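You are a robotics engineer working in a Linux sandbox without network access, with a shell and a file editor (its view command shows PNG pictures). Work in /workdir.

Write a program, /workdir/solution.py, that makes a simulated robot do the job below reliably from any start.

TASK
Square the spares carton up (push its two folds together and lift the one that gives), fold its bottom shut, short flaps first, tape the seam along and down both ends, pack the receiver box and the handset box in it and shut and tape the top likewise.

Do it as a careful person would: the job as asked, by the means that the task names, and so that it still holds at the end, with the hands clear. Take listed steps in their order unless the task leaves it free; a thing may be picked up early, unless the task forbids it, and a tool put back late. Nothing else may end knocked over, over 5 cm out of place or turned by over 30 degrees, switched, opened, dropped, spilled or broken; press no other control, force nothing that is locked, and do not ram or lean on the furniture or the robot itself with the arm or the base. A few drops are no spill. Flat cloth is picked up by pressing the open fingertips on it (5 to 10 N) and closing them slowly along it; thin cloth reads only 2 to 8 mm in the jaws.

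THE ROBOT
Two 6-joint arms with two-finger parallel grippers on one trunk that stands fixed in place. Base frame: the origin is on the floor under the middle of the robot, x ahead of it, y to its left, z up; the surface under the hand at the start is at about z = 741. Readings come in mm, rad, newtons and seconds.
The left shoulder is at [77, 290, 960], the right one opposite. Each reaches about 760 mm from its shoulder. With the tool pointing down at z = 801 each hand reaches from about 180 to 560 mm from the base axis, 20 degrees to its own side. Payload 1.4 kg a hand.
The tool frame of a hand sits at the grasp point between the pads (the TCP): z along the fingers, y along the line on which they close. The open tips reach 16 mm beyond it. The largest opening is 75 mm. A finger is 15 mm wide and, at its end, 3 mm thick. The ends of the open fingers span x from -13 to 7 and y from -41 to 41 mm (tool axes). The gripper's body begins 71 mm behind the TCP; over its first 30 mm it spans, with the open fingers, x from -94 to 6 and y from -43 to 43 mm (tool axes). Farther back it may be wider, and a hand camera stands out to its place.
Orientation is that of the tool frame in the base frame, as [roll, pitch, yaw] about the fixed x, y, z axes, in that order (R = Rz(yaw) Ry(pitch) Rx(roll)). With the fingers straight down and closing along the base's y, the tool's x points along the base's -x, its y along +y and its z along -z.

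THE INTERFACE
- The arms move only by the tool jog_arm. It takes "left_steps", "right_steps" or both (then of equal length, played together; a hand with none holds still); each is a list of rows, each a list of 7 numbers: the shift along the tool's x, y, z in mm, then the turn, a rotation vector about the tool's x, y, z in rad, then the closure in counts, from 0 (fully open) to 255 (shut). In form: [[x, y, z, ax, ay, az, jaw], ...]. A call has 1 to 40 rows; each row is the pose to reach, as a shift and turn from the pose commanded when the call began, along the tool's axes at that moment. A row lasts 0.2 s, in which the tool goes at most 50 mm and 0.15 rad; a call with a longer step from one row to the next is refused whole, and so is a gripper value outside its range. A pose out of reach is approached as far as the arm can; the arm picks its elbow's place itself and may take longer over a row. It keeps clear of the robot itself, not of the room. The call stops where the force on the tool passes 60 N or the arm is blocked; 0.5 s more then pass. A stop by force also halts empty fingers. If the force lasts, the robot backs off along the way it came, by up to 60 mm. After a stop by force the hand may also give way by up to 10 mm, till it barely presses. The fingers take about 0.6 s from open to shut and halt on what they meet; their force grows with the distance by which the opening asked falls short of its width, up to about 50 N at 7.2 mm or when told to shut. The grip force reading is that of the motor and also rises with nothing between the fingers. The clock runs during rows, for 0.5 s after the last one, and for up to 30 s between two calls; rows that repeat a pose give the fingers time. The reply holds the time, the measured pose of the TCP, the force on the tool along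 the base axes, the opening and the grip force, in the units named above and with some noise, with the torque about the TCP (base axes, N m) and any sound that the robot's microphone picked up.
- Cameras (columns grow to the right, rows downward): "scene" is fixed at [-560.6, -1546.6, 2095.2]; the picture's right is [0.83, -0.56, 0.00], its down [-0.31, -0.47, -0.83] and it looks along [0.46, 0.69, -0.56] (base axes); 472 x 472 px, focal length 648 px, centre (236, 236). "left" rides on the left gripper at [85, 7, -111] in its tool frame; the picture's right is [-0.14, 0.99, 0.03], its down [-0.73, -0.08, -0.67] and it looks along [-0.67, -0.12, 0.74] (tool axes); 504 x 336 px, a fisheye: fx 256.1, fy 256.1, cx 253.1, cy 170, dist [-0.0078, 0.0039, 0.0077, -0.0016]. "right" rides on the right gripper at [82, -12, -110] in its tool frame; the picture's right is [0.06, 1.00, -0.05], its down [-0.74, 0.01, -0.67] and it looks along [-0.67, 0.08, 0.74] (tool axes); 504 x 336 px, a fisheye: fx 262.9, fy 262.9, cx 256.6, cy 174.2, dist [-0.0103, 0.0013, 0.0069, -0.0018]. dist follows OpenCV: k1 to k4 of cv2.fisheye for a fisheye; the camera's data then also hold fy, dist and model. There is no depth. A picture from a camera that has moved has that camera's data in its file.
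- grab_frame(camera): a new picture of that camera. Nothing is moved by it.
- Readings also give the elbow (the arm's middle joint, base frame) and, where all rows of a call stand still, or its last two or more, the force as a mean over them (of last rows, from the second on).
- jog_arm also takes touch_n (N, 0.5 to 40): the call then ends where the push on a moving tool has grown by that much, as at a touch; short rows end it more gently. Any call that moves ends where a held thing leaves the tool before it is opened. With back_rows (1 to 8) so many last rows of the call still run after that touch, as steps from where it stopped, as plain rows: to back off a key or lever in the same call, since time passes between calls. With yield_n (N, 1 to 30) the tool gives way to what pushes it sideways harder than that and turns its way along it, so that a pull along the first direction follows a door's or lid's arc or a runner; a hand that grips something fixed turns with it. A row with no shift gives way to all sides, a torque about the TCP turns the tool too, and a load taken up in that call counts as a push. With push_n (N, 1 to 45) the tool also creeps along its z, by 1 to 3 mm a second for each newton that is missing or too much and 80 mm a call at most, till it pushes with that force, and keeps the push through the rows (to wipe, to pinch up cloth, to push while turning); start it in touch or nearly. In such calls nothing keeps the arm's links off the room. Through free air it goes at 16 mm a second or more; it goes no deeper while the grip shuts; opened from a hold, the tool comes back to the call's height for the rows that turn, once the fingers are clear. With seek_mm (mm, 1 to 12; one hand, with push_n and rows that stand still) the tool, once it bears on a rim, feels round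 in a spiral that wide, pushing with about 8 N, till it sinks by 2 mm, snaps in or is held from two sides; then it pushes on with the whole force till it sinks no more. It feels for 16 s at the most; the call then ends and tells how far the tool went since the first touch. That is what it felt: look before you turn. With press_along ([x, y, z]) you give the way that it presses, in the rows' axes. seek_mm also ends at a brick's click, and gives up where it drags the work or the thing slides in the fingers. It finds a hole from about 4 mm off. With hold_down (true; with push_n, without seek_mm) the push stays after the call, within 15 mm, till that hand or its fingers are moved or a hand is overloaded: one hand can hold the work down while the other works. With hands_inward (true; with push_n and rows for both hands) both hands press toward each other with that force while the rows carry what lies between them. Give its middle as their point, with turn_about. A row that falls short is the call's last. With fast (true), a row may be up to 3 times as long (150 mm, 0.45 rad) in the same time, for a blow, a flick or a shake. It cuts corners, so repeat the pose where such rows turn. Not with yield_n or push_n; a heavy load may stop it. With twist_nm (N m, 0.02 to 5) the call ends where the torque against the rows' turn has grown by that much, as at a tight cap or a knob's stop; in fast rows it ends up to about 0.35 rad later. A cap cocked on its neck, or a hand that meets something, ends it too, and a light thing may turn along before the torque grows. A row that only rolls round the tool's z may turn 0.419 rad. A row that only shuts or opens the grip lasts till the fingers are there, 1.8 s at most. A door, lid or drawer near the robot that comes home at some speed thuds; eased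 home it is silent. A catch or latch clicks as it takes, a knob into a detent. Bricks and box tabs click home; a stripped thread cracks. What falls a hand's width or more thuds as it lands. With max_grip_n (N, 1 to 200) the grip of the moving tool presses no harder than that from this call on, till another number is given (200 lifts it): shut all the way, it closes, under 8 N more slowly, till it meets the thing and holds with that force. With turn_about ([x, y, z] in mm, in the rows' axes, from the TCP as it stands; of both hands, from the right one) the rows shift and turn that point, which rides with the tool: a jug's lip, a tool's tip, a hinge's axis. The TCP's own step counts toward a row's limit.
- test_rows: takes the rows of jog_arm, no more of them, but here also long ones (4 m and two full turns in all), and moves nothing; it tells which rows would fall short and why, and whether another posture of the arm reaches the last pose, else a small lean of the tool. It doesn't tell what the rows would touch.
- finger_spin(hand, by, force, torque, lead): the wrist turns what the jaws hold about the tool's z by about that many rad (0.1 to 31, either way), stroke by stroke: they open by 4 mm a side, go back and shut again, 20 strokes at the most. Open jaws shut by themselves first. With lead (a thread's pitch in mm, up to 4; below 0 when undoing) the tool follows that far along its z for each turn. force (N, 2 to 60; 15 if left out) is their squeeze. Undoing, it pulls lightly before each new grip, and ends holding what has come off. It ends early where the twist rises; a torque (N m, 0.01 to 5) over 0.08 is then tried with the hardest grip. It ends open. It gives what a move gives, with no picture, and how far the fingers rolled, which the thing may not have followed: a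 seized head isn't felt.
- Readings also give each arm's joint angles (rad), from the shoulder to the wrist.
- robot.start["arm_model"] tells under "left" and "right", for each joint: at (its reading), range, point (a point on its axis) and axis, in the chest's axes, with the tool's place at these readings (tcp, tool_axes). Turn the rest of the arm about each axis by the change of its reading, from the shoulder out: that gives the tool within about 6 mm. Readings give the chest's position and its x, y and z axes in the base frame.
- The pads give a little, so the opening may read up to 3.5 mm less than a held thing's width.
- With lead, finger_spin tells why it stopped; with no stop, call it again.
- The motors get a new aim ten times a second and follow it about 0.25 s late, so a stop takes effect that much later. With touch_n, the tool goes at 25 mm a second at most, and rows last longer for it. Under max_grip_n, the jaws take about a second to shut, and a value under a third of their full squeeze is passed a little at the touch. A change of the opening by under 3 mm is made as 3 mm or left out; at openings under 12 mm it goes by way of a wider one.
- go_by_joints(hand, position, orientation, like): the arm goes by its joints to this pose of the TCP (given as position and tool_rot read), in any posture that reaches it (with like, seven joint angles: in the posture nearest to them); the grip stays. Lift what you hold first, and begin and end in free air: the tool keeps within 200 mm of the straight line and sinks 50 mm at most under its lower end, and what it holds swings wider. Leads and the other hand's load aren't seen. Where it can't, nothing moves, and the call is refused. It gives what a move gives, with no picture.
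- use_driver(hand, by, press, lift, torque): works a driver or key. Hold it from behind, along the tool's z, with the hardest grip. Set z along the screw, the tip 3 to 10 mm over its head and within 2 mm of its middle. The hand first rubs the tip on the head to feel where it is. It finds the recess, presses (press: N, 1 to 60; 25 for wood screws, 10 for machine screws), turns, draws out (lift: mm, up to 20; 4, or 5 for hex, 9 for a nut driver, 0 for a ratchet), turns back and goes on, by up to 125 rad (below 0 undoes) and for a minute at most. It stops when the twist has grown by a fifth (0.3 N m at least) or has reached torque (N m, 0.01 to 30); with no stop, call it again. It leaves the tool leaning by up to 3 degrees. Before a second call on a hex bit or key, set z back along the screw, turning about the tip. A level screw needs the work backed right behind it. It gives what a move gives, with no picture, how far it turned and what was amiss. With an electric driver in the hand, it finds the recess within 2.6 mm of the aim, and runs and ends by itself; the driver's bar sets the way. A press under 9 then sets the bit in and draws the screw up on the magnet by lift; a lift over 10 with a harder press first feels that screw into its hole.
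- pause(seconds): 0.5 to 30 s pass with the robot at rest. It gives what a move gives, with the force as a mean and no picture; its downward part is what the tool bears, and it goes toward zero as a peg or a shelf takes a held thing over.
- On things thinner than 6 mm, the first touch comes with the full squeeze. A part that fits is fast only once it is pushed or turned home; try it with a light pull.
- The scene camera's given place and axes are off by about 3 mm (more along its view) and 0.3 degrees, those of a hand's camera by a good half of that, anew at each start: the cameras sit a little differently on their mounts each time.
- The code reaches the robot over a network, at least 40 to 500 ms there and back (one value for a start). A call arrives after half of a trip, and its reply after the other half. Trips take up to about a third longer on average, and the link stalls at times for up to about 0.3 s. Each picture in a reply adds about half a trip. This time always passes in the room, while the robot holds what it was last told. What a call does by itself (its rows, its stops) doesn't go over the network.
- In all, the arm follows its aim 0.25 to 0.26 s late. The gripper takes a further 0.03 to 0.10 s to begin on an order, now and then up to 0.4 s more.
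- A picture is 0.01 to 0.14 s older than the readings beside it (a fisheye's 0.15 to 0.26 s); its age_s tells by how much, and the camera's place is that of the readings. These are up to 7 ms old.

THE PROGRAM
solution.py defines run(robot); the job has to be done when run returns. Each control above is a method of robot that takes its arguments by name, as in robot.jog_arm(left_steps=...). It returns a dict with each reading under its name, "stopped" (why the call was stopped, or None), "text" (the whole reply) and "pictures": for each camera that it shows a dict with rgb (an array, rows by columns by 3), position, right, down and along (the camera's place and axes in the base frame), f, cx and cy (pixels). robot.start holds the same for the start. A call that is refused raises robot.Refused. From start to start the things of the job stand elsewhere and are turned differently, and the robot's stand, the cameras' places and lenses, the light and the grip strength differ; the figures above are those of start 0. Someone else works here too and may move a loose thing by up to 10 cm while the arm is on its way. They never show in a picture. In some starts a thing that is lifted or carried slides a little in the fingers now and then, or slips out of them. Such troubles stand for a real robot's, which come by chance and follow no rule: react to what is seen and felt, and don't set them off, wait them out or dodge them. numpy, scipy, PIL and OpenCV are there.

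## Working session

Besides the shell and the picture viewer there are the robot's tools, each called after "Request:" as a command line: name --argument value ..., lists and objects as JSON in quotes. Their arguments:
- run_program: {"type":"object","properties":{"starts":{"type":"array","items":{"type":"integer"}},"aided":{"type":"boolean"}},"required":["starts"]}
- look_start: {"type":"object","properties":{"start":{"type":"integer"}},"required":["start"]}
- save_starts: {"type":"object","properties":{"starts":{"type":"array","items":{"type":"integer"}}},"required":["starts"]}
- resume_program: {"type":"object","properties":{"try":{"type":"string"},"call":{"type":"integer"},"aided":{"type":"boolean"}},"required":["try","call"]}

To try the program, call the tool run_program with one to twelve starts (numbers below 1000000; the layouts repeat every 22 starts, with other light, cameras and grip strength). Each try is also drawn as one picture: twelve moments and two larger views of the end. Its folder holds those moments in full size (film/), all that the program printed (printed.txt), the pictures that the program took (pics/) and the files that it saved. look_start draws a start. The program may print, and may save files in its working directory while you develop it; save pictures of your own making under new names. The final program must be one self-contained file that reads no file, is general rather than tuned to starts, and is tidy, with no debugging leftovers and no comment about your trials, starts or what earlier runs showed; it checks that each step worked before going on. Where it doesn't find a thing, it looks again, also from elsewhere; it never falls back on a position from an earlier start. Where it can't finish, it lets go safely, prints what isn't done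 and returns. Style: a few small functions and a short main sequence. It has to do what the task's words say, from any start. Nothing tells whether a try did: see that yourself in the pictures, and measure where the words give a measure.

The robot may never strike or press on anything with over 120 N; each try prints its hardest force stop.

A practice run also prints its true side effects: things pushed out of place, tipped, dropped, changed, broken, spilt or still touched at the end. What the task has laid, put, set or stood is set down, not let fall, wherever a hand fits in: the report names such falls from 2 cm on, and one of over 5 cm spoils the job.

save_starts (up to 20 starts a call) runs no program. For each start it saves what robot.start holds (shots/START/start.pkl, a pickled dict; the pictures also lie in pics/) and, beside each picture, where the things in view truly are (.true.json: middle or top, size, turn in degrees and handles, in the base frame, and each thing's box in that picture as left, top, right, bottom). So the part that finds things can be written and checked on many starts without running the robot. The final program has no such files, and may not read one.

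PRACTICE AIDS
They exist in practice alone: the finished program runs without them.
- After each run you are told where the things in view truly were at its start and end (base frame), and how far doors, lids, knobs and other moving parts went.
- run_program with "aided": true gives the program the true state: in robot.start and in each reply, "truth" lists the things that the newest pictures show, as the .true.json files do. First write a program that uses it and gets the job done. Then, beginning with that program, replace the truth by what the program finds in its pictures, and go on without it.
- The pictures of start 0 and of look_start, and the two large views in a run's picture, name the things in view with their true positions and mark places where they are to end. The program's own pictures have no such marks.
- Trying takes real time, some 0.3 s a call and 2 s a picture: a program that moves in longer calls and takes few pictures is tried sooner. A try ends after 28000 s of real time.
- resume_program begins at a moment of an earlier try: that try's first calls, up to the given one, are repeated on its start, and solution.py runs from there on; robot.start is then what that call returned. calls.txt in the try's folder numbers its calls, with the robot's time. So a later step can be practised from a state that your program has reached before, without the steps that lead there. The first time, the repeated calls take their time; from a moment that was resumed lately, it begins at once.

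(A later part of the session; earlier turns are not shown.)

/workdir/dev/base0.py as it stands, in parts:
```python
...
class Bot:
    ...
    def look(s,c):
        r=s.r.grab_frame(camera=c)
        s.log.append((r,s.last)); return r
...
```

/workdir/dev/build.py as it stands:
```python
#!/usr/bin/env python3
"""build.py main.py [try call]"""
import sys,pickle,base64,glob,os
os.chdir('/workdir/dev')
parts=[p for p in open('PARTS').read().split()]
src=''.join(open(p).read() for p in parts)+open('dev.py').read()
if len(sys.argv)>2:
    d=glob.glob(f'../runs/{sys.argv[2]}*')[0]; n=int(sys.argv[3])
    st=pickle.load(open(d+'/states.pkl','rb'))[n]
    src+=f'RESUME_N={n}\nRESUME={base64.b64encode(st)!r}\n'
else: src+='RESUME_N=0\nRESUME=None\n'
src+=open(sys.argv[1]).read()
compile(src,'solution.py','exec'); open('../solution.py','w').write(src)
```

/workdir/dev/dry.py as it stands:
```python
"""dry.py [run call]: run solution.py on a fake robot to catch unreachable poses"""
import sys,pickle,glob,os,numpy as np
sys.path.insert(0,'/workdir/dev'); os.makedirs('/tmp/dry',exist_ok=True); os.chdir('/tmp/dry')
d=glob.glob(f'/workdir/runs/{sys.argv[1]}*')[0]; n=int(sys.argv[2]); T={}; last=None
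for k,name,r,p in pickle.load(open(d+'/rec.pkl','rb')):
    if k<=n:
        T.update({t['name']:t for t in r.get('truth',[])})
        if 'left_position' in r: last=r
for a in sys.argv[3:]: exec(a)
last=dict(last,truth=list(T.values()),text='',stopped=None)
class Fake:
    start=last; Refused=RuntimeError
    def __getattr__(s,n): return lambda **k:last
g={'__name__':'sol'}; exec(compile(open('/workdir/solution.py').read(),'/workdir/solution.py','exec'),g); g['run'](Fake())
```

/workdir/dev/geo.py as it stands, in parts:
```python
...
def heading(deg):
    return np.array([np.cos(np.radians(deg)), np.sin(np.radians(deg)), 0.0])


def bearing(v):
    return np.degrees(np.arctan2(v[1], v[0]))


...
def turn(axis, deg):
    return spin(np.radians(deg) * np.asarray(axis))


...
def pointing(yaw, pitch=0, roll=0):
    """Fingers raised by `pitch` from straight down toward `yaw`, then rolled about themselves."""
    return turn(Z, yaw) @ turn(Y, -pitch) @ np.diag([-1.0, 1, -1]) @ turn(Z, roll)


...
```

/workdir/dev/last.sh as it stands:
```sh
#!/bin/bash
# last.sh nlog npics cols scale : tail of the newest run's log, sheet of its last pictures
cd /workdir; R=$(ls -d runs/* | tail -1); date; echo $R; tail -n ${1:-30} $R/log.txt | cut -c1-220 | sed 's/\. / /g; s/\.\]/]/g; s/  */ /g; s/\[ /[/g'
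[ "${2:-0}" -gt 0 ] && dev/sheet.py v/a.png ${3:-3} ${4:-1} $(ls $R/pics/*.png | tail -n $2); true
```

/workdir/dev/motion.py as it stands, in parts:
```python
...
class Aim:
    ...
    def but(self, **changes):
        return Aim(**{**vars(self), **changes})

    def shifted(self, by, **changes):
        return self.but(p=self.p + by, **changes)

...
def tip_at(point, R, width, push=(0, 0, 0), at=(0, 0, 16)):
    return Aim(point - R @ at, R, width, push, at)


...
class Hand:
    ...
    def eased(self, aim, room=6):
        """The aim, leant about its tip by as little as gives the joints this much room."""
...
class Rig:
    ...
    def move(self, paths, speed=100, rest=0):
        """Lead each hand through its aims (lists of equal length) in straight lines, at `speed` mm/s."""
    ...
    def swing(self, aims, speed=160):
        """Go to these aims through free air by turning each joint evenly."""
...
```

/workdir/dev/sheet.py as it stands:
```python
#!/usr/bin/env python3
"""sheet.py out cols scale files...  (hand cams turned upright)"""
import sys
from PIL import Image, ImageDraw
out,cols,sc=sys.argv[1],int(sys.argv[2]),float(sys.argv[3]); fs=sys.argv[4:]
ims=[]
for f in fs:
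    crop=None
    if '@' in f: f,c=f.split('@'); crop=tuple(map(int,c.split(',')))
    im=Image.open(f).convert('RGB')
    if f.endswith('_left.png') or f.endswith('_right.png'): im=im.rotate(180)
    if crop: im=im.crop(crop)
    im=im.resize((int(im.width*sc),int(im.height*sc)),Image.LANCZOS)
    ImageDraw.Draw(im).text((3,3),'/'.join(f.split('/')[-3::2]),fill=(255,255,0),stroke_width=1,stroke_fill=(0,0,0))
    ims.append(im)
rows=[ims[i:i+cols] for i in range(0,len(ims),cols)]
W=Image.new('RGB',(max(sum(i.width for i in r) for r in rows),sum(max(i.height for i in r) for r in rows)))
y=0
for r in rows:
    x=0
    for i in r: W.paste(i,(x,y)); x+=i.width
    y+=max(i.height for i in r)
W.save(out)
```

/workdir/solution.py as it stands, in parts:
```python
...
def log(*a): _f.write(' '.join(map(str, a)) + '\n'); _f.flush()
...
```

```bash
cd /workdir; dev/last.sh 36 3 3 0.8
```

```text
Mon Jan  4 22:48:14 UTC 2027
runs/035_start18
#76 grab scene
 lW=84 rW=84 spa[379, -6, 856]y-90t90
#77 jog_ 138.6 L [449 132 960] e [0.7 1.5 -1.4] [0 0 0] w70 f [0.2 -0.5 0 ] R [449 -158 960] e [-0.4 -0.3 0.2] [-0 0 -0] w72 f [0 0.3 0 ]
#78 jog_ 139.7 L [449 95 960] e [0 0.3 -0.7] [-0 0 0] w70 f [-0.4 0.3 -0.1] R [449 -121 960] e [0.5 -0.5 -2 ] [-0 -0 -0] w72 f [-1.2 -0.8 0.4]
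 lW=84 rW=84 spa[380, -7, 856]y-89t90
#79 jog_ 141.0 L [449 89 960] e [-1.5 -0.9 -0.3] [-0 0 -0] w70 f [0.3 -0.8 0.1] R [449 -115 960] e [0.4 -0.1 -2 ] [0 -0 -0] w72 f [-1.4 -0.1 0.4]
 lW=89 rW=89 spa[378, -14, 856]y-89t90
#80 jog_ 142.3 L [449 84 960] e [-2.9 -1.8 -0.4] [-0 0 -1] w70 f [0.7 -2.5 -0.2] R [449 -110 960] e [-1.2 1.9 -2 ] [0 0 0] w72 f [-0.3 1.7 0.2]
 lB=8 lW=89 rB=7 rW=89 spa[377, -14, 856]y-89t90
#81 jog_ 143.6 L [449 77 959] e [-3.3 -2.1 -0.9] [-0 0 -0] w70 f [-0.1 -3.5 -1.2] R [449 -103 959] e [-0.9 2.3 -1.9] [0 -0 0] w72 f [-1 3 -0.6]
 lB=14 lW=89 rB=13 rW=89 spa[377, -14, 856]y-89t90
#82 jog_ 145.3 L [449 71 957] e [-2.9 -5.1 1.9] [-0 -0 -1] w70 f [0.1 -5.2 -2 ] R [449 -97 957] e [-3.6 4.4 0.7] [0 1 1] w72 f [0.4 5.3 -2.1]
 lB=22 lW=89 rB=22 rW=89 spa[377, -14, 856]y-89t90
#83 jog_ 147.0 L [449 64 954] e [-2.7 -7 -1.5] [-1 -0 -1] w70 f [-0.3 -3.9 -2.6] R [449 -90 954] e [-3.6 6.1 -0.1] [0 0 1] w72 f [-0.4 4.7 -2.9]
 lB=34 lW=89 rB=32 rW=89 spa[377, -14, 856]y-89t90
#84 grab scene
#85 jog_ 149.1 L [449 55 949] e [-1.8 -4.5 -0.5] [-1 0 -1] w70 f [-0.1 -3.1 -3.1] R [449 -81 949] e [-1.4 3.9 0.5] [1 -0 1] w72 f [-0 3.3 -3.5]
 lB=41 lW=89 rB=39 rW=89 spa[378, -14, 856]y-89t90
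#86 jog_ 151.6 L [449 42 935] e [-1.4 -4.7 -2.6] [-1 0 -1] w70 f [-0 -1.4 -4 ] R [449 -68 935] e [-0.4 6.2 -1.8] [1 -0 1] w72 f [-0.4 1.5 -3.8]
 lB=63 lW=89 rB=64 rW=89 spa[378, -14, 856]y-89t90
#87 jog_ 153.6 L [449 33 907] e [-0.8 12.1 9.6] [-4 1 1] w70 f [1.3 2 -9.3] R [449 -59 907] e [7 -9.4 11.4] [4 -1 1] w72 f [0.3 -1.9 -9.5] TEXT stops so far: 1 | stopped in row 7 (left hand): th
 lB=76 lW=88 rB=78 rW=88 spa[382, -12, 856]y-89t90
Traceback (most recent call last):
 File "solution.py", line 343, in run
 main(rig)
 ~~~~^^^^^
 File "solution.py", line 363, in main
 for d in (40,60,90): rig.move(at(d,f=6),60,rest=2)
 ~~~~~~~~^^^^^^^^^^^^^^^^^^^^^
 File "solution.py", line 215, in move
 self.play({hand: track + track[-1:] * rest for hand, track in tracks.items()})
 ~~~~~~~~~^^^^^^^^^^^^^^^^^^^^^^^^^^^^^^^^^^^^^^^^^^^^^^^^^^^^^^^^^^^^^^^^^^^^^
 File "solution.py", line 201, in play
 raise Trouble("stopped")
<run_path>.Trouble: stopped
```

View /workdir/v/a.png

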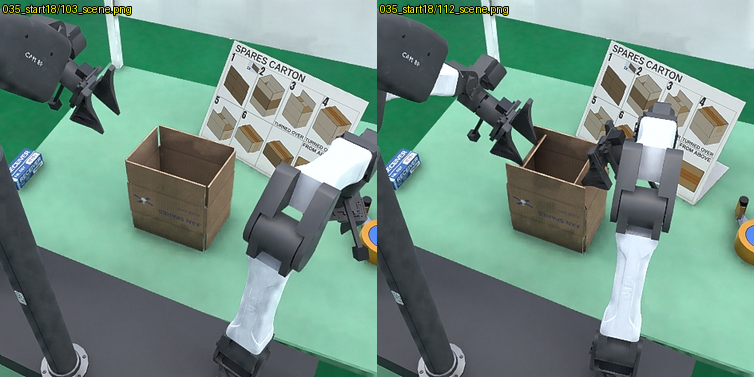

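```bash
cd /workdir; grep -o "TEXT.*" runs/035*/log.txt
```

```text
TEXT stops so far: 1 | stopped in row 7 (left hand): the arm was blocked (hand on the other arm); the commanded pose is now the measured one
```

```bash
cd /workdir; cat > dev/m.py <<'E'
def main(rig):
    L,Rh=rig.left,rig.right; look=lambda c='scene':rig.robot.grab_frame(camera=c)
    look(); c=np.array([449,-13,904.]); a=-90; u=heading(a)
    def at(h,deg,r=56,gap=0,f=0):
        t=np.radians(deg); s=1 if h is L else -1
        i=s*u; along=Z*np.cos(t)+i*np.sin(t); out=Z*np.sin(t)-i*np.cos(t)
        return tip_at(c-102*i+r*along+(3+gap)*out,pointing(bearing(i),np.interp(deg,[0,15,80,120],[74,74,22,12])),70,-f*out)
    rig.move({Rh:at(Rh,55,f=2),L:at(L,75,f=4)},60,rest=2)
    rig.move({Rh:at(Rh,40,f=0),L:at(L,90,f=4)},60,rest=2)
    rig.move({Rh:at(Rh,10,f=0)},60,rest=2)
    for d in (105,120,135): rig.move({L:at(L,d,f=4)},60,rest=2)
    look()
    for d in (100,70,40): rig.move({L:at(L,d)},60,rest=2)
    rig.move({L:L.aim},rest=39)
    look()
E
python3 dev/build.py m.py 035 86; python3 dev/dry.py 035 86
```

```text
(no output)
```

Request:
resume_program --try "035_start18" --call 86 --aided true

```text
start 18: the program ran to its end; ended at 179 s after 13 calls; force stops 0; side effects: sp handset on the floor; sp handset was dropped, not set down; picture: runs/036_start18/film.png
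truly, at the start (base frame, mm): spares carton middle [400.0, -87.0, 737.0], turned -86.0 degrees; receiver box middle [541.0, 118.0, 754.0], turned 78.0 degrees; spares carton inside top [355.0, -90.0, 808.0], turned -86.0 degrees; handset box middle [370.0, 162.0, 751.0], turned 178.0 degrees; spares carton back wall middle [408.0, -227.0, 745.0], turned to 178.0 degrees (shut 90.0, open 0.0); spares carton back bottom flap middle [322.0, -232.0, 745.0], turned to 0.0 degrees (shut 90.0, open 0.0); spares carton front bottom flap middle [314.0, -93.0, 737.0], turned to 0.0 degrees (shut 90.0, open 0.0); spares carton left wall middle [398.0, -57.0, 743.0], turned to 2.0 degrees (shut 90.0, open 0.0); spares carton left bottom flap middle [316.0, -62.0, 743.0], turned to 0.0 degrees (shut 90.0, open 0.0); spares carton back top flap middle [494.0, -222.0, 745.0], turned to 0.0 degrees (shut 90.0, open 0.0); spares carton front top flap middle [486.0, -82.0, 737.0], turned to 0.0 degrees (shut 90.0, open 0.0); spares carton left top flap middle [480.0, -52.0, 743.0], turned to 0.0 degrees (shut 90.0, open 0.0); carton leaflet middle [798.0, -151.0, 868.0], turned -107.0 degrees
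truly, at the end (base frame, mm): spares carton middle [375.0, 40.0, 856.0], turned -86.0 degrees; receiver box middle [420.0, 471.0, 754.0], turned 1.0 degrees; spares carton inside top [447.0, 45.0, 901.0], turned -86.0 degrees; spares carton left bottom flap middle [441.0, 111.0, 918.0], turned to 65.7 degrees (shut 90.0, open 0.0); spares carton back bottom flap middle [518.0, 43.0, 943.0], turned to 1.3 degrees (shut 90.0, open 0.0); spares carton front bottom flap middle [375.0, 40.0, 943.0], turned to 0.4 degrees (shut 90.0, open 0.0); spares carton right bottom flap middle [453.0, -44.0, 935.0], turned to 26.7 degrees (shut 90.0, open 0.0); spares carton left wall middle [441.0, 143.0, 856.0], turned to 87.1 degrees (shut 90.0, open 0.0); spares carton right wall middle [454.0, -60.0, 856.0], turned to 87.1 degrees (shut 90.0, open 0.0); spares carton back wall middle [519.0, 43.0, 856.0], turned to 92.9 degrees (shut 90.0, open 0.0); spares carton right top flap middle [453.0, -60.0, 774.0], turned to 0.0 degrees (shut 90.0, open 0.0); spares carton back top flap middle [519.0, 43.0, 770.0], turned to 0.4 degrees (shut 90.0, open 0.0); spares carton front top flap middle [376.0, 40.0, 770.0], turned to 0.7 degrees (shut 90.0, open 0.0); carton leaflet middle [798.0, -151.0, 868.0], turned -107.0 degrees
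truly, parts that move: spares carton back wall turns from 90 (shut) to 0 (open) degrees: 178 at the start, 90.6 to 178 on the way, 92.9 at the end; spares carton back bottom flap turns from 90 (shut) to 0 (open) degrees: 0 at the start, 0 to 1.3 on the way, 1.3 at the end; spares carton front bottom flap turns from 90 (shut) to 0 (open) degrees: 0 at the start, 0 to 0.4 on the way, 0.4 at the end; spares carton left wall turns from 90 (shut) to 0 (open) degrees: 2 at the start, 2 to 89.4 on the way, 87.1 at the end; spares carton left bottom flap turns from 90 (shut) to 0 (open) degrees: 0 at the start, 0 to 124 on the way, 65.7 at the end; spares carton back top flap turns from 90 (shut) to 0 (open) degrees: 0 at the start, -1 to 0.4 on the way, 0.4 at the end; spares carton front top flap turns from 90 (shut) to 0 (open) degrees: 0 at the start, 0 to 1.4 on the way, 0.7 at the end; spares carton left top flap turns from 90 (shut) to 0 (open) degrees: 0 at the start, 0 to 0 on the way, 0 at the end
```

```bash
cd /workdir; dev/last.sh 36 0
```

```text
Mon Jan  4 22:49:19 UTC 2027
runs/036_start18
#87 grab scene
 lB=63 lW=89 rB=64 rW=89 spa[378, -14, 856]y-89t90
#88 jog_ 153.9 L [449 36 921] e [-1.3 -2.2 -0.2] [-1 1 -0] w70 f [0.4 -0.4 -3.8] R [449 -71 939] e [0.8 2.6 1.2] [0 -1 0] w72 f [-0.6 0.5 -1.4]
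 lB=74 lW=89 rB=55 rW=89 spa[378, -14, 856]y-89t90
#89 jog_ 156.0 L [449 33 907] e [-2.1 0.3 -2.2] [0 1 0] w70 f [0.2 0.2 -3.4] R [449 -81 949] e [1.1 0.6 1.1] [0 -1 0] w72 f [-0.5 -0.5 -0.1]
 lB=92 lW=89 rB=38 rW=89 spa[378, -13, 856]y-88t90
#90 jog_ 158.6 R [449 -108 960] e [-0.4 0 -0.8] [0 -0 -0] w72 f [-0.7 -0.6 0.1]
 lB=92 lW=89 rB=32 rW=89 spa[378, -13, 856]y-88t90
#91 jog_ 160.1 L [449 34 892] e [-1.8 5.7 -1.4] [1 1 0] w70 f [0.4 0 -3.8]
 lB=108 lW=88 rB=32 rW=88 spa[379, -8, 856]y-88t90
#92 jog_ 161.6 L [449 39 879] e [-2.2 11.7 -1 ] [2 1 1] w70 f [0.2 0.2 -3.6]
 lB=124 lW=88 rB=32 rW=88 spa[379, -3, 856]y-88t90
#93 jog_ 163.0 L [449 47 867] e [-5.6 21.9 -11.2] [4 2 1] w70 f [-0.2 0.2 0.3]
 lB=66 lW=87 rB=30 rW=87 spa[375, 51, 856]y-87t90
#94 grab scene
#95 jog_ 165.3 L [449 33 897] e [-0.6 5.4 -3.2] [1 1 0] w70 f [0.2 -0.3 0.7]
 lB=66 lW=87 rB=27 rW=87 spa[375, 40, 856]y-86t90
#96 jog_ 167.4 L [449 37 926] e [1 0.8 -2.2] [0 0 -0] w70 f [0.1 0.1 0.6]
#97 jog_ 170.3 L [449 55 949] e [1.3 1.8 -2.1] [0 -0 0] w70 f [-0.2 -0.2 0.4]
#98 jog_ 179.0 L [449 55 949] e [1.3 1.8 -2.1] [0 -0 0] w70 f [-0.2 -0.2 0.4]
#99 grab scene
```

```bash
cd /workdir; cat > dev/m.py <<'E'
def main(rig):
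    L,Rh=rig.left,rig.right; look=lambda c='scene':rig.robot.grab_frame(camera=c)
    look(); c=np.array([449,-13,904.]); a=-90; u=heading(a); v=heading(a+90)
    def at(deg,r=56,gap=0,f=0):
        t=np.radians(deg); o={}
        for h,s in((L,1),(Rh,-1)):
            i=s*u; along=Z*np.cos(t)+i*np.sin(t); out=Z*np.sin(t)-i*np.cos(t)
            o[h]=tip_at(c-102*i+r*along+(4+gap)*out,pointing(bearing(i),np.interp(deg,[0,15,65],[74,74,38])),70,-f*out)
        return o
    for d in (80,100,115): rig.move(at(d,f=4),60,rest=2)
    for d in (80,55): rig.move(at(d,f=0),30,rest=2)
    rig.move({h:h.aim.shifted(70*Z-60*s*u) for h,s in((L,1),(Rh,-1))})
    look()
    def lo(deg,r=52,gap=0,f=0,up=0):
        t=np.radians(deg); o={}
        for h,s in((L,1),(Rh,-1)):
            i=-s*v; along=Z*np.cos(t)+i*np.sin(t); out=Z*np.sin(t)-i*np.cos(t)
            o[h]=tip_at(c+(4+up)*Z-72*i+r*along+(5+gap)*out,turn(u,15)@pointing(bearing(s*u),50),0,-f*out)
        return o
    rig.swing(lo(0,gap=20,up=45)); rig.move(lo(0,gap=20)); rig.move(lo(0,gap=3))
    for d,f in((3,1),(8,3),(15,5),(22,7),(30,7)): rig.move(lo(d,f=f),60,rest=2)
    look()
    for d in (45,60,75,85): rig.move(lo(d,f=6),60,rest=2)
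    look()
    for d in (70,50): rig.move(lo(d),40,rest=2)
    rig.move({h:h.aim.shifted(50*Z-60*s*u) for h,s in((L,1),(Rh,-1))})
    look()
E
python3 dev/build.py m.py 035 85; python3 dev/dry.py 035 85
```

```text
(no output)
```

Request:
resume_program --try "035_start18" --call 85 --aided true

```text
start 18: the program ran to its end; ended at 186 s after 26 calls; force stops 0; side effects: sp handset on the floor; sp handset was dropped, not set down; handset box was let fall 73 cm into its place; picture: runs/037_start18/film.png
truly, at the start (base frame, mm): spares carton middle [400.0, -87.0, 737.0], turned -86.0 degrees; receiver box middle [541.0, 118.0, 754.0], turned 78.0 degrees; spares carton inside top [355.0, -90.0, 808.0], turned -86.0 degrees; handset box middle [370.0, 162.0, 751.0], turned 178.0 degrees; spares carton back wall middle [408.0, -227.0, 745.0], turned to 178.0 degrees (shut 90.0, open 0.0); spares carton back bottom flap middle [322.0, -232.0, 745.0], turned to 0.0 degrees (shut 90.0, open 0.0); spares carton front bottom flap middle [314.0, -93.0, 737.0], turned to 0.0 degrees (shut 90.0, open 0.0); spares carton left wall middle [398.0, -57.0, 743.0], turned to 2.0 degrees (shut 90.0, open 0.0); spares carton left bottom flap middle [316.0, -62.0, 743.0], turned to 0.0 degrees (shut 90.0, open 0.0); spares carton back top flap middle [494.0, -222.0, 745.0], turned to 0.0 degrees (shut 90.0, open 0.0); spares carton front top flap middle [486.0, -82.0, 737.0], turned to 0.0 degrees (shut 90.0, open 0.0); spares carton left top flap middle [480.0, -52.0, 743.0], turned to 0.0 degrees (shut 90.0, open 0.0); carton leaflet middle [798.0, -151.0, 868.0], turned -107.0 degrees
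truly, at the end (base frame, mm): spares carton middle [406.0, -66.0, 856.0], turned -29.0 degrees; receiver box middle [420.0, 471.0, 754.0], turned 1.0 degrees; spares carton inside top [441.0, -3.0, 901.0], turned -29.0 degrees; spares carton back bottom flap middle [478.0, 58.0, 943.0], turned to 1.3 degrees (shut 90.0, open 0.0); spares carton front bottom flap middle [406.0, -65.0, 943.0], turned to 1.1 degrees (shut 90.0, open 0.0); spares carton right bottom flap middle [503.0, -37.0, 917.0], turned to 67.1 degrees (shut 90.0, open 0.0); spares carton left bottom flap middle [382.0, 30.0, 918.0], turned to 66.2 degrees (shut 90.0, open 0.0); spares carton back wall middle [478.0, 58.0, 856.0], turned to 91.0 degrees (shut 90.0, open 0.0); spares carton right wall middle [531.0, -53.0, 856.0], turned to 89.0 degrees (shut 90.0, open 0.0); spares carton left wall middle [353.0, 46.0, 856.0], turned to 89.0 degrees (shut 90.0, open 0.0); spares carton front top flap middle [406.0, -66.0, 770.0], turned to -0.7 degrees (shut 90.0, open 0.0); spares carton back top flap middle [478.0, 58.0, 770.0], turned to 0.9 degrees (shut 90.0, open 0.0); spares carton right top flap middle [531.0, -54.0, 774.0], turned to 0.0 degrees (shut 90.0, open 0.0); spares carton left top flap middle [354.0, 46.0, 774.0], turned to 1.3 degrees (shut 90.0, open 0.0); carton leaflet middle [798.0, -151.0, 868.0], turned -107.0 degrees
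truly, parts that move: spares carton back wall turns from 90 (shut) to 0 (open) degrees: 178 at the start, 90.1 to 178 on the way, 91 at the end; spares carton back bottom flap turns from 90 (shut) to 0 (open) degrees: 0 at the start, 0 to 7.5 on the way, 1.3 at the end; spares carton front bottom flap turns from 90 (shut) to 0 (open) degrees: 0 at the start, 0 to 7.2 on the way, 1.1 at the end; spares carton left wall turns from 90 (shut) to 0 (open) degrees: 2 at the start, 2 to 89.9 on the way, 89 at the end; spares carton left bottom flap turns from 90 (shut) to 0 (open) degrees: 0 at the start, 0 to 127.3 on the way, 66.2 at the end; spares carton back top flap turns from 90 (shut) to 0 (open) degrees: 0 at the start, -1 to 4.6 on the way, 0.9 at the end; spares carton front top flap turns from 90 (shut) to 0 (open) degrees: 0 at the start, -6.4 to 1.4 on the way, -0.7 at the end; spares carton left top flap turns from 90 (shut) to 0 (open) degrees: 0 at the start, 0 to 1.3 on the way, 1.3 at the end
```

```bash
cd /workdir; dev/last.sh 50 4 4 0.8
```

```text
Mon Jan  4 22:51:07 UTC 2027
runs/037_start18
#86 grab scene
 lB=41 lW=89 rB=39 rW=89 spa[378, -14, 856]y-89t90
#87 jog_ 151.8 L [449 35 918] e [-1 -1.3 0.3] [-0 0 0] w70 f [0.1 -0.4 -4 ] R [449 -61 918] e [-0.1 2.9 1.4] [1 -1 1] w72 f [-0.1 0.2 -3.9]
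 lB=80 lW=89 rB=81 rW=89 spa[378, -14, 856]y-89t90
#88 jog_ 153.3 L [449 33 898] e [-1.5 1.4 -5.1] [0 0 0] w70 f [-0.3 1.2 -2.5] R [449 -59 898] e [1.3 -0.3 -3.1] [-0 -1 0] w72 f [-0.9 -1.2 -2.6]
 lB=108 lW=89 rB=109 rW=89 spa[379, -14, 856]y-89t90
#89 jog_ 154.8 L [449 37 884] e [-2.6 4.5 -8.4] [1 1 0] w70 f [-0.4 2.1 -1.5] R [449 -63 884] e [-0.4 -2.7 -4.8] [-1 -0 0] w72 f [-0.8 -2 -2.1]
 lB=127 lW=89 rB=128 rW=89 spa[379, -13, 856]y-89t90
#90 jog_ 157.8 L [449 35 918] e [-0.5 2.6 0.6] [1 0 0] w70 f [0.4 -1 -0.6] R [449 -61 918] e [0.8 -1 1.9] [-0 -0 -0] w72 f [0.1 0.7 -0.7]
 lB=80 lW=88 rB=82 rW=88 spa[379, -13, 856]y-88t90
#91 jog_ 160.1 L [449 45 939] e [0.7 0.8 -2.4] [0 -0 0] w70 f [-0.3 0.4 0.6] R [449 -71 939] e [-1 -0.1 -3.2] [-0 0 -0] w72 f [-0.2 -0.4 1 ]
 lB=66 lW=88 rB=67 rW=88 spa[378, -13, 856]y-89t90
#92 jog_ 161.8 L [449 105 1009] e [-0.3 2.2 -0.9] [0 0 0] w70 f [0.1 -0.3 -0.1] R [449 -131 1009] e [-0.9 0.4 -0.8] [0 0 -0] w72 f [-0.1 -0.2 0.3]
#93 grab scene
#94 jog_ 163.9 L [546 -13 1005] e [1 -0.2 1.9] [0 -0 -0] w0 f [0.7 -0.7 -0.2] R [352 -13 1005] e [-0.2 0.3 0.7] [0 -0 -0] w0 f [-0.1 0.1 -0.2]
#95 jog_ 165.2 L [546 -13 960] e [0.1 -0.4 -3.9] [0 1 0] w0 f [-0.2 0.6 0.7] R [352 -13 960] e [-0.5 -0.3 -1.8] [-0 0 -0] w0 f [-0.3 -0.3 0.6]
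#96 jog_ 166.1 L [529 -13 960] e [2.5 2 -0.6] [-0 -0 0] w0 f [-0.2 -0 0 ] R [369 -13 960] e [-3.5 -1.1 -2.7] [-1 1 0] w0 f [0.3 0.4 0.2]
 lB=66 lW=88 rB=67 rW=88 spa[370, -17, 856]y-85t90
#97 jog_ 167.6 L [523 -13 960] e [4.7 3 0.6] [-0 -1 1] w0 f [-1.6 0 -0.2] R [375 -13 960] e [-4.3 -3.1 -3 ] [-1 1 -0] w0 f [1.8 1.3 -0.5]
 bB=3 fB=3 lB=66 lW=88 rB=67 rW=88 spa[372, -19, 856]y-84t90
#98 jog_ 169.0 L [519 -13 960] e [4.4 3.7 0.3] [0 -0 0] w0 f [-2.9 -0.5 -0.7] R [379 -13 960] e [-3.6 -4.3 -3.5] [-1 1 -0] w0 f [4.1 1.7 -1 ]
 bB=7 fB=7 lB=66 lW=90 rB=68 rW=90 spa[373, -20, 856]y-84t90
#99 jog_ 170.5 L [512 -13 960] e [8.1 6.9 1.6] [0 -1 1] w0 f [-5.7 -0.7 -1.7] R [386 -13 960] e [-8.1 -5 -3.4] [-1 2 -0] w0 f [6.9 2.6 -2.8]
 bB=7 fB=7 lB=66 lW=90 rB=68 rW=90 spa[373, -20, 856]y-82t90
#100 jog_ 172.2 L [506 -13 958] e [12.6 9.8 1.8] [1 -2 1] w0 f [-7.9 -1.2 -3 ] R [392 -13 958] e [-12.9 -5.7 -2.8] [-1 4 0] w0 f [10.2 3.6 -5.4]
 bB=7 fB=7 lB=67 lW=90 rB=68 rW=90 spa[374, -20, 856]y-81t90
#101 jog_ 173.5 L [499 -13 956] e [20.8 13.2 4.2] [1 -4 2] w0 f [-8.6 -1.6 -3.8] R [399 -13 956] e [-17.8 -5.1 -0.8] [-1 4 0] w0 f [10.6 4.9 -7.3]
 bB=7 fB=7 lB=67 lW=90 rB=68 rW=90 spa[376, -20, 856]y-80t90
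#102 grab scene
#103 jog_ 175.2 L [488 -13 948] e [33.4 18.8 11.8] [1 -7 4] w0 f [-8.4 -2.6 -5.3] R [410 -13 948] e [-28.2 -6.5 -13.6] [-1 7 1] w0 f [9.3 2.5 -5.5]
 bB=7 fB=7 lB=67 lW=90 rB=68 rW=90 spa[380, -24, 856]y-76t90
#104 jog_ 176.7 L [478 -13 938] e [43.8 21 22 ] [1 -9 5] w0 f [-8.4 -3.7 -7.2] R [420 -13 938] e [-37.6 -8.3 -17.5] [-2 10 1] w0 f [9.5 3.6 -6.6]
 bB=8 fB=7 lB=67 lW=90 rB=68 rW=90 spa[382, -26, 856]y-74t90
#105 jog_ 178.1 L [472 -13 926] e [55.1 21.7 34.9] [0 -12 6] w0 f [-7.8 -4.4 -9.1] R [426 -13 926] e [-41 -7.4 -7 ] [-2 9 1] w0 f [10.5 7.6 -11.2]
 bB=8 bT=3 fB=7 fT=-3 lB=67 lW=90 rB=68 rW=90 spa[386, -25, 856]y-74t90
#106 jog_ 179.6 L [470 -13 918] e [62.8 22.1 44 ] [-0 -14 6] w0 f [-7.8 -4.6 -10 ] R [428 -13 918] e [-39.8 -6.3 1.1] [-1 8 2] w0 f [10.6 9.8 -14.1]
 bB=8 bT=5 fB=7 fT=-6 lB=67 lW=90 rB=68 rW=90 spa[390, -24, 856]y-74t90
#107 grab scene
#108 jog_ 182.6 L [474 -13 930] e [52.5 19.3 38 ] [-0 -12 5] w0 f [-5.6 -4.3 -4.2] R [424 -13 930] e [-36.3 -5.3 -8.7] [-1 8 2] w0 f [7.3 5.3 -3.7]
 bB=8 fB=7 fT=-4 lB=67 lW=90 rB=68 rW=90 spa[389, -24, 856]y-74t90
#109 jog_ 184.2 L [484 -13 945] e [40.1 14.7 23.5] [-0 -9 4] w0 f [-4.9 -2.1 -2.1] R [414 -13 945] e [-29.3 -7.6 -21.8] [-2 8 1] w0 f [4 1.2 1.5]
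 bB=8 fB=6 lB=67 lW=90 rB=68 rW=90 spa[386, -27, 856]y-75t90
#110 jog_ 185.7 L [484 47 995] e [1 2.2 -2.6] [0 0 0] w0 f [0.1 0 0.3] R [414 -73 995] e [-2 0 0.2] [-0 0 -0] w0 f [0.3 0.5 -0.2]
 lB=66 lW=89 rB=67 rW=89 spa[406, -66, 856]y-29t90
#111 grab scene
```

View /workdir/v/a.png

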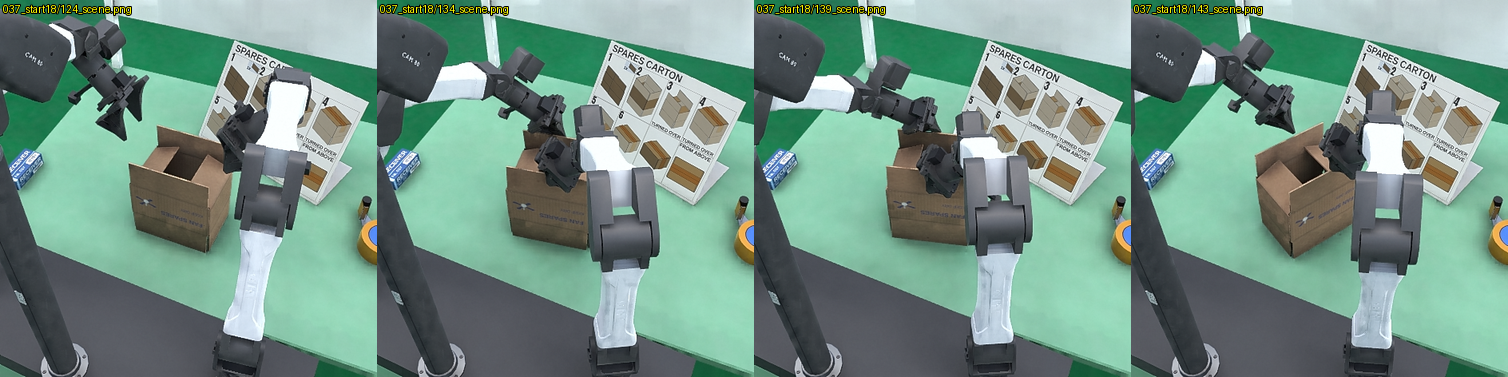

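```bash
cd /workdir
cat > dev/m.py <<'E'
def main(rig):
    L,Rh=rig.left,rig.right; look=lambda c='scene':rig.robot.grab_frame(camera=c)
    look(); c=np.array([449,-13,904.]); a=-90; u=heading(a); v=heading(a+90)
    def at(h,deg,pitch,r=50,gap=0,f=0):
        t=np.radians(deg); s=1 if h is L else -1
        i=s*u; along=Z*np.cos(t)+i*np.sin(t); out=Z*np.sin(t)-i*np.cos(t)
        return h.eased(tip_at(c-102*i+r*along+(4+gap)*out,pointing(bearing(i),pitch),50,-f*out),2)
    back=tip_at(c+104*u-30*Z,pointing(90,70),70)
    rig.move({Rh:[Rh.aim.shifted(70*Z,push=0*Z),back.shifted(30*u+80*Z),back.shifted(30*u),back]})
    rig.move({L:[L.aim.shifted(70*Z,push=0*Z),back.but(R=pointing(-90,70),p=c-150*u+50*Z)]})
    rig.move({Rh:[back.shifted(30*u),back.shifted(30*u+80*Z),at(Rh,50,20)],L:[tip_at(c-k*u-30*Z,pointing(-90,70),70) for k in(134,110,104)]})
    for d,p in ((90,10),(120,0),(135,-5),(150,-8),(165,-10)): rig.move({Rh:at(Rh,d,p,f=4),L:L.aim.but(push=4*u*max(0,-np.cos(np.radians(d)))*0)},60,rest=2)
    look()
    rig.move({Rh:[at(Rh,120,0),at(Rh,90,10),at(Rh,50,20)]},40,rest=2)
E
sed -i 's/^    rig.move({Rh:\[Rh.aim.shifted(70.*$//; s/^    rig.move({L:\[L.aim.shifted(70.*$//; s/^    rig.move({Rh:\[back.shifted(30\*u),back.*$/    rig.move({L:at(L,112,52,r=45,f=3)},60)/; s/,L:L.aim.but(push=4\*u\*max(0,-np.cos(np.radians(d)))\*0)//' dev/m.py
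python3 dev/build.py m.py 037 88; python3 dev/dry.py 037 88
```

```text
(no output)
```

```bash
cd /workdir; sed -i 's/at(L,112,52,r=45,f=3)/at(L,102,60,r=35,f=5)/; s/(135,-5),(150,-8),(165,-10)/(135,0),(150,0),(165,-3)/' dev/m.py; python3 dev/build.py m.py 037 88; python3 dev/dry.py 037 88
```

```text
(no output)
```

Request:
resume_program --try "037_start18" --call 88 --aided true

```text
start 18: the program ran to its end; ended at 172 s after 9 calls; force stops 0; side effects: sp handset on the floor; sp carton left bottom is still touched; sp handset was dropped, not set down; picture: runs/038_start18/film.png
truly, at the start (base frame, mm): spares carton middle [400.0, -87.0, 737.0], turned -86.0 degrees; receiver box middle [541.0, 118.0, 754.0], turned 78.0 degrees; spares carton inside top [355.0, -90.0, 808.0], turned -86.0 degrees; handset box middle [370.0, 162.0, 751.0], turned 178.0 degrees; spares carton back wall middle [408.0, -227.0, 745.0], turned to 178.0 degrees (shut 90.0, open 0.0); spares carton back bottom flap middle [322.0, -232.0, 745.0], turned to 0.0 degrees (shut 90.0, open 0.0); spares carton front bottom flap middle [314.0, -93.0, 737.0], turned to 0.0 degrees (shut 90.0, open 0.0); spares carton left wall middle [398.0, -57.0, 743.0], turned to 2.0 degrees (shut 90.0, open 0.0); spares carton left bottom flap middle [316.0, -62.0, 743.0], turned to 0.0 degrees (shut 90.0, open 0.0); spares carton back top flap middle [494.0, -222.0, 745.0], turned to 0.0 degrees (shut 90.0, open 0.0); spares carton front top flap middle [486.0, -82.0, 737.0], turned to 0.0 degrees (shut 90.0, open 0.0); spares carton left top flap middle [480.0, -52.0, 743.0], turned to 0.0 degrees (shut 90.0, open 0.0); carton leaflet middle [798.0, -151.0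, 868.0], turned -107.0 degrees
truly, at the end (base frame, mm): spares carton middle [377.0, -19.0, 856.0], turned -89.0 degrees; receiver box middle [420.0, 471.0, 754.0], turned 1.0 degrees; spares carton inside top [449.0, -17.0, 901.0], turned -89.0 degrees; spares carton left bottom flap middle [447.0, 51.0, 886.0], turned to 118.5 degrees (shut 90.0, open 0.0); spares carton right bottom flap middle [451.0, -85.0, 900.0], turned to 95.8 degrees (shut 90.0, open 0.0); spares carton left wall middle [447.0, 83.0, 856.0], turned to 88.5 degrees (shut 90.0, open 0.0); spares carton right wall middle [451.0, -121.0, 856.0], turned to 88.5 degrees (shut 90.0, open 0.0); spares carton front bottom flap middle [378.0, -19.0, 943.0], turned to 0.4 degrees (shut 90.0, open 0.0); spares carton back bottom flap middle [520.0, -19.0, 943.0], turned to 1.3 degrees (shut 90.0, open 0.0); spares carton back wall middle [521.0, -19.0, 856.0], turned to 91.4 degrees (shut 90.0, open 0.0); spares carton left top flap middle [447.0, 82.0, 774.0], turned to 1.3 degrees (shut 90.0, open 0.0); spares carton front top flap middle [378.0, -19.0, 770.0], turned to 0.5 degrees (shut 90.0, open 0.0); spares carton back top flap middle [521.0, -19.0, 770.0], turned to 0.6 degrees (shut 90.0, open 0.0); spares carton right top flap middle [451.0, -121.0, 774.0], turned to -0.0 degrees (shut 90.0, open 0.0); carton leaflet middle [798.0, -151.0, 868.0], turned -107.0 degrees
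truly, parts that move: spares carton back wall turns from 90 (shut) to 0 (open) degrees: 178 at the start, 90.7 to 178 on the way, 91.4 at the end; spares carton back bottom flap turns from 90 (shut) to 0 (open) degrees: 0 at the start, 0 to 1.3 on the way, 1.3 at the end; spares carton front bottom flap turns from 90 (shut) to 0 (open) degrees: 0 at the start, 0 to 0.4 on the way, 0.4 at the end; spares carton left wall turns from 90 (shut) to 0 (open) degrees: 2 at the start, 2 to 89.3 on the way, 88.5 at the end; spares carton left bottom flap turns from 90 (shut) to 0 (open) degrees: 0 at the start, 0 to 118.6 on the way, 118.5 at the end; spares carton back top flap turns from 90 (shut) to 0 (open) degrees: 0 at the start, 0 to 0.7 on the way, 0.6 at the end; spares carton front top flap turns from 90 (shut) to 0 (open) degrees: 0 at the start, 0 to 0.7 on the way, 0.5 at the end; spares carton left top flap turns from 90 (shut) to 0 (open) degrees: 0 at the start, 0 to 1.4 on the way, 1.3 at the end
```

```bash
cd /workdir; dev/last.sh 30 0
```

```text
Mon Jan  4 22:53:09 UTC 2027
runs/038_start18
#89 grab scene
 lB=108 lW=89 rB=109 rW=89 spa[379, -14, 856]y-89t90
#90 jog_ 156.3 L [449 54 901] e [-1.8 1.3 -5.1] [1 0 -0] w49 f [-0.1 1.5 -3.8]
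 lB=115 lW=88 rB=109 rW=88 spa[379, -11, 856]y-89t90
#91 jog_ 159.9 R [449 -65 908] e [-0.8 4.1 -5.3] [0 0 0] w49 f [-0.2 -0.7 -2.2]
 lB=115 lW=89 rB=98 rW=89 spa[377, -11, 856]y-90t90
#92 jog_ 162.0 R [449 -70 882] e [-1.5 1.1 -0.4] [-0 0 0] w49 f [0.2 -2 -3.5]
 lB=115 lW=89 rB=125 rW=89 spa[377, -11, 856]y-90t90
#93 jog_ 163.5 R [449 -77 871] e [-1.5 -3.5 -7.2] [-1 0 -0] w49 f [-0.7 -2 -0.4]
 lB=117 lW=89 rB=149 rW=89 spa[377, -14, 856]y-90t90
#94 jog_ 164.9 R [449 -87 863] e [-2.6 -6.4 -6 ] [-1 1 -0] w49 f [-0.4 -2.4 0.1]
 lB=117 lW=89 rB=164 rW=89 spa[377, -16, 856]y-89t90
#95 jog_ 166.4 R [449 -98 857] e [-3.1 -6.1 -4.4] [-1 1 -0] w49 f [-0 -2.9 0.6]
 lB=119 lW=89 rB=172 rW=89 spa[377, -20, 856]y-89t90
#96 grab scene
#97 jog_ 171.7 R [449 -79 939] e [-0.5 0.7 -3.3] [-0 0 0] w49 f [-0.2 -0.4 1.2]
 lB=118 lW=88 rB=96 rW=88 spa[377, -19, 856]y-89t90
```

```bash
cd /workdir
cat > dev/m.py <<'E'
def main(rig):
    L,Rh=rig.left,rig.right; look=lambda c='scene':rig.robot.grab_frame(camera=c)
    look(); c=np.array([449,-19,904.]); a=-90; u=heading(a); v=heading(a+90)
    def at(h,deg,pitch,r=50,gap=0,f=0):
        t=np.radians(deg); s=1 if h is L else -1
        i=s*u; along=Z*np.cos(t)+i*np.sin(t); out=Z*np.sin(t)-i*np.cos(t)
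        return h.eased(tip_at(c-102*i+r*along+(4+gap)*out,pointing(bearing(i),pitch),50,-f*out),2)
    rig.move({Rh:at(Rh,100,60,r=35,f=1)},60)
    for d,p in ((105,15),(128,2)): rig.move({L:at(L,d,p,f=3)},60,rest=2)
    rig.move({L:[at(L,110,5),at(L,90,10),at(L,50,30)]},40,rest=2)
    rig.move({h:h.aim.shifted(70*Z-40*s*u,push=0*Z) for h,s in((L,1),(Rh,-1))})
    look()
    t=rig.robot.T['spares carton']; a=t['yaw']; u=heading(a); v=heading(a+90); c[:2]=(np.array(t['centre'])+72*v)[:2]
    def lo(deg,r=52,gap=0,f=0,up=0):
        t=np.radians(deg); o={}
        for h,s in((L,1),(Rh,-1)):
            i=-s*v; along=Z*np.cos(t)+i*np.sin(t); out=Z*np.sin(t)-i*np.cos(t)
            o[h]=tip_at(c+(4+up)*Z-72*i+r*along+(5+gap)*out+5*s*u,turn(u,8)@pointing(bearing(s*u),46),0,-f*out)
        return o
    rig.swing(lo(0,gap=25,up=45)); rig.move(lo(0,gap=25)); rig.move(lo(0,gap=5))
    for d,f in((8,3),(15,5),(22,7),(30,7)): rig.move(lo(d,f=f),60,rest=2)
    look()
    if rig.robot.T['spares carton front bottom flap']['now']<20: return
    for d in (45,60,75,88): rig.move(lo(d,f=6),60,rest=2)
    look()
    for d in (70,40): rig.move(lo(d),40,rest=2)
    rig.move({h:h.aim.shifted(50*Z-60*s*u) for h,s in((L,1),(Rh,-1))})
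    look()
E
python3 dev/build.py m.py 038 97; python3 dev/dry.py 038 97 "T['spares carton front bottom flap']['now']=30"
```

```text
)); rig.move(lo(0,gap=5))
    ~~~~~~~~~^^^^^^^^^^^^^^^^^^^^
  File "/workdir/solution.py", line 227, in swing
    self.move(paths, speed)
    ~~~~~~~~~^^^^^^^^^^^^^^
  File "/workdir/solution.py", line 210, in move
    (p0, R0), (p1, R1) = hand.command(way[leg - 1]), hand.command(way[leg])
                                                     ~~~~~~~~~~~~^^^^^^^^^^
  File "/workdir/solution.py", line 174, in command
    raise Trouble(f"the {self.side} hand cannot reach {aim.p.round()} {joints.round()}")
sol.Trouble: the left hand cannot reach [ 549.   -9. 1016.] [-25.  60. -76.  76. -37.  57.]
```

Request:
resume_program --try "038_start18" --call 97 --aided true

```text
start 18: the program ran to its end; ended at 189 s after 7 calls; force stops 0; side effects: sp handset on the floor; sp handset was dropped, not set down; picture: runs/039_start18/film.png
truly, at the start (base frame, mm): spares carton middle [400.0, -87.0, 737.0], turned -86.0 degrees; receiver box middle [541.0, 118.0, 754.0], turned 78.0 degrees; spares carton inside top [355.0, -90.0, 808.0], turned -86.0 degrees; handset box middle [370.0, 162.0, 751.0], turned 178.0 degrees; spares carton back wall middle [408.0, -227.0, 745.0], turned to 178.0 degrees (shut 90.0, open 0.0); spares carton back bottom flap middle [322.0, -232.0, 745.0], turned to 0.0 degrees (shut 90.0, open 0.0); spares carton front bottom flap middle [314.0, -93.0, 737.0], turned to 0.0 degrees (shut 90.0, open 0.0); spares carton left wall middle [398.0, -57.0, 743.0], turned to 2.0 degrees (shut 90.0, open 0.0); spares carton left bottom flap middle [316.0, -62.0, 743.0], turned to 0.0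 degrees (shut 90.0, open 0.0); spares carton back top flap middle [494.0, -222.0, 745.0], turned to 0.0 degrees (shut 90.0, open 0.0); spares carton front top flap middle [486.0, -82.0, 737.0], turned to 0.0 degrees (shut 90.0, open 0.0); spares carton left top flap middle [480.0, -52.0, 743.0], turned to 0.0 degrees (shut 90.0, open 0.0); carton leaflet middle [798.0, -151.0, 868.0], turned -107.0 degrees
truly, at the end (base frame, mm): spares carton middle [379.0, -14.0, 856.0], turned -89.0 degrees; receiver box middle [420.0, 471.0, 754.0], turned 1.0 degrees; spares carton inside top [451.0, -13.0, 901.0], turned -89.0 degrees; spares carton right bottom flap middle [453.0, -83.0, 899.0], turned to 95.8 degrees (shut 90.0, open 0.0); spares carton left bottom flap middle [449.0, 52.0, 914.0], turned to 72.3 degrees (shut 90.0, open 0.0); spares carton right wall middle [452.0, -118.0, 856.0], turned to 87.2 degrees (shut 90.0, open 0.0); spares carton back bottom flap middle [522.0, -19.0, 943.0], turned to 1.3 degrees (shut 90.0, open 0.0); spares carton front bottom flap middle [379.0, -14.0, 943.0], turned to 0.4 degrees (shut 90.0, open 0.0); spares carton left wall middle [450.0, 86.0, 856.0], turned to 87.2 degrees (shut 90.0, open 0.0); spares carton back wall middle [522.0, -19.0, 856.0], turned to 92.8 degrees (shut 90.0, open 0.0); spares carton right top flap middle [451.0, -118.0, 774.0], turned to -0.0 degrees (shut 90.0, open 0.0); spares carton left top flap middle [450.0, 85.0, 774.0], turned to 1.3 degrees (shut 90.0, open 0.0); spares carton back top flap middle [522.0, -19.0, 770.0], turned to 0.6 degrees (shut 90.0, open 0.0); spares carton front top flap middle [379.0, -14.0, 770.0], turned to 0.4 degrees (shut 90.0, open 0.0); carton leaflet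 middle [798.0, -151.0, 868.0], turned -107.0 degrees; blue tape gun middle [559.0, -539.0, 764.0], turned 61.0 degrees
truly, parts that move: spares carton back wall turns from 90 (shut) to 0 (open) degrees: 178 at the start, 90.7 to 178 on the way, 92.8 at the end; spares carton back bottom flap turns from 90 (shut) to 0 (open) degrees: 0 at the start, 0 to 1.3 on the way, 1.3 at the end; spares carton front bottom flap turns from 90 (shut) to 0 (open) degrees: 0 at the start, 0 to 0.4 on the way, 0.4 at the end; spares carton left wall turns from 90 (shut) to 0 (open) degrees: 2 at the start, 2 to 89.3 on the way, 87.2 at the end; spares carton left bottom flap turns from 90 (shut) to 0 (open) degrees: 0 at the start, 0 to 123.7 on the way, 72.3 at the end; spares carton back top flap turns from 90 (shut) to 0 (open) degrees: 0 at the start, 0 to 0.7 on the way, 0.6 at the end; spares carton front top flap turns from 90 (shut) to 0 (open) degrees: 0 at the start, 0 to 0.7 on the way, 0.4 at the end; spares carton left top flap turns from 90 (shut) to 0 (open) degrees: 0 at the start, 0 to 1.4 on the way, 1.3 at the end
rig.move(lo(0,gap=25)); rig.move(lo(0,gap=5))
    ~~~~~~~~~^^^^^^^^^^^^^^^^^^^^
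  File "solution.py", line 227, in swing
    self.move(paths, speed)
    ~~~~~~~~~^^^^^^^^^^^^^^
  File "solution.py", line 210, in move
    (p0, R0), (p1, R1) = hand.command(way[leg - 1]), hand.command(way[leg])
                                                     ~~~~~~~~~~~~^^^^^^^^^^
  File "solution.py", line 174, in command
    raise Trouble(f"the {self.side} hand cannot reach {aim.p.round()} {joints.round()}")
<run_path>.Trouble: the left hand cannot reach [ 551.   -4. 1016.] [-25.  60. -76.  76. -37.  57.]
```

```bash
cd /workdir; dev/last.sh 44 0
```

```text
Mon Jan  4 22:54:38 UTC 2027
runs/039_start18
#98 grab scene
 lB=118 lW=88 rB=96 rW=88 spa[377, -19, 856]y-89t90
#99 jog_ 175.7 R [449 -86 902] e [0.7 0.7 1.8] [-0 -1 0] w49 f [-0.3 -0 -1.1]
 lB=118 lW=88 rB=107 rW=88 spa[378, -19, 856]y-89t90
#100 jog_ 179.9 L [449 34 895] e [-2.3 6.9 -3.7] [1 1 0] w49 f [0.1 -0 -2.1]
 lB=109 lW=88 rB=112 rW=88 spa[378, -9, 856]y-89t90
#101 jog_ 182.0 L [449 41 876] e [-2 7 2.8] [1 0 0] w49 f [0.1 1.1 -3.1]
 lB=124 lW=88 rB=112 rW=88 spa[378, -8, 856]y-89t90
#102 jog_ 186.7 L [449 47 939] e [0.5 0.9 -3.1] [0 0 0] w49 f [-0.2 0.1 0.9]
 lB=72 lW=87 rB=107 rW=87 spa[379, -13, 856]y-89t90
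#103 jog_ 188.4 L [449 87 1009] e [-0.8 1.4 0.2] [0 0 -0] w49 f [0.3 -0.2 -0.2] R [449 -126 972] e [-1.4 -0.3 -1.7] [-0 0 -0] w49 f [-0.1 -0.1 0.5]
 lB=72 lW=87 rB=96 rW=87 spa[379, -14, 856]y-89t90
#104 grab scene
Traceback (most recent call last):
 File "solution.py", line 343, in run
 main(rig)
 ~~~~^^^^^
 File "solution.py", line 369, in main
 rig.swing(lo(0,gap=25,up=45)); rig.move(lo(0,gap=25)); rig.move(lo(0,gap=5))
 ~~~~~~~~~^^^^^^^^^^^^^^^^^^^^
 File "solution.py", line 227, in swing
 self.move(paths, speed)
 ~~~~~~~~~^^^^^^^^^^^^^^
 File "solution.py", line 210, in move
 (p0, R0), (p1, R1) = hand.command(way[leg - 1]), hand.command(way[leg])
 ~~~~~~~~~~~~^^^^^^^^^^
 File "solution.py", line 174, in command
 raise Trouble(f"the {self.side} hand cannot reach {aim.p.round()} {joints.round()}")
<run_path>.Trouble: the left hand cannot reach [551 -4 1016] [-25 60 -76 76 -37 57]
```

```bash
cd /workdir; cat > dev/go.sh <<'E'
#!/bin/bash
# go.sh run call [dry tweaks]: build dev/m.py for a resume; spoil solution.py if the dry run fails
cd /workdir; python3 dev/build.py m.py $1 $2 || echo "fail (" > solution.py
O=$(python3 dev/dry.py "$@" 2>&1); if [ -n "$O" ]; then grep -E "line .* in|Trouble|Error" /tmp/dry/log.txt | tail -n 7; echo "$O" | tail -n 1; cp solution.py /tmp/dry/solution.py; echo "fail (" > solution.py; fi
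E
chmod +x dev/go.sh
python3 - <<'E'
s=open('dev/m.py').read().split('\n')
s=[l for l in s if not l.startswith(('    rig.move({Rh:at(Rh,100','    for d,p in ((105','    rig.move({L:[at(L,110','    rig.move({h:h.aim.shifted(70*Z-40'))]
s='\n'.join(s).replace("o[h]=tip_at(c+(4+up)","o[h]=h.eased(tip_at(c+(4+up)").replace("46),0,-f*out)","46),0,-f*out),4)")
open('dev/m.py','w').write(s)
E
dev/go.sh 039 103 "T['spares carton front bottom flap']['now']=30"
```

```text
(no output)
```

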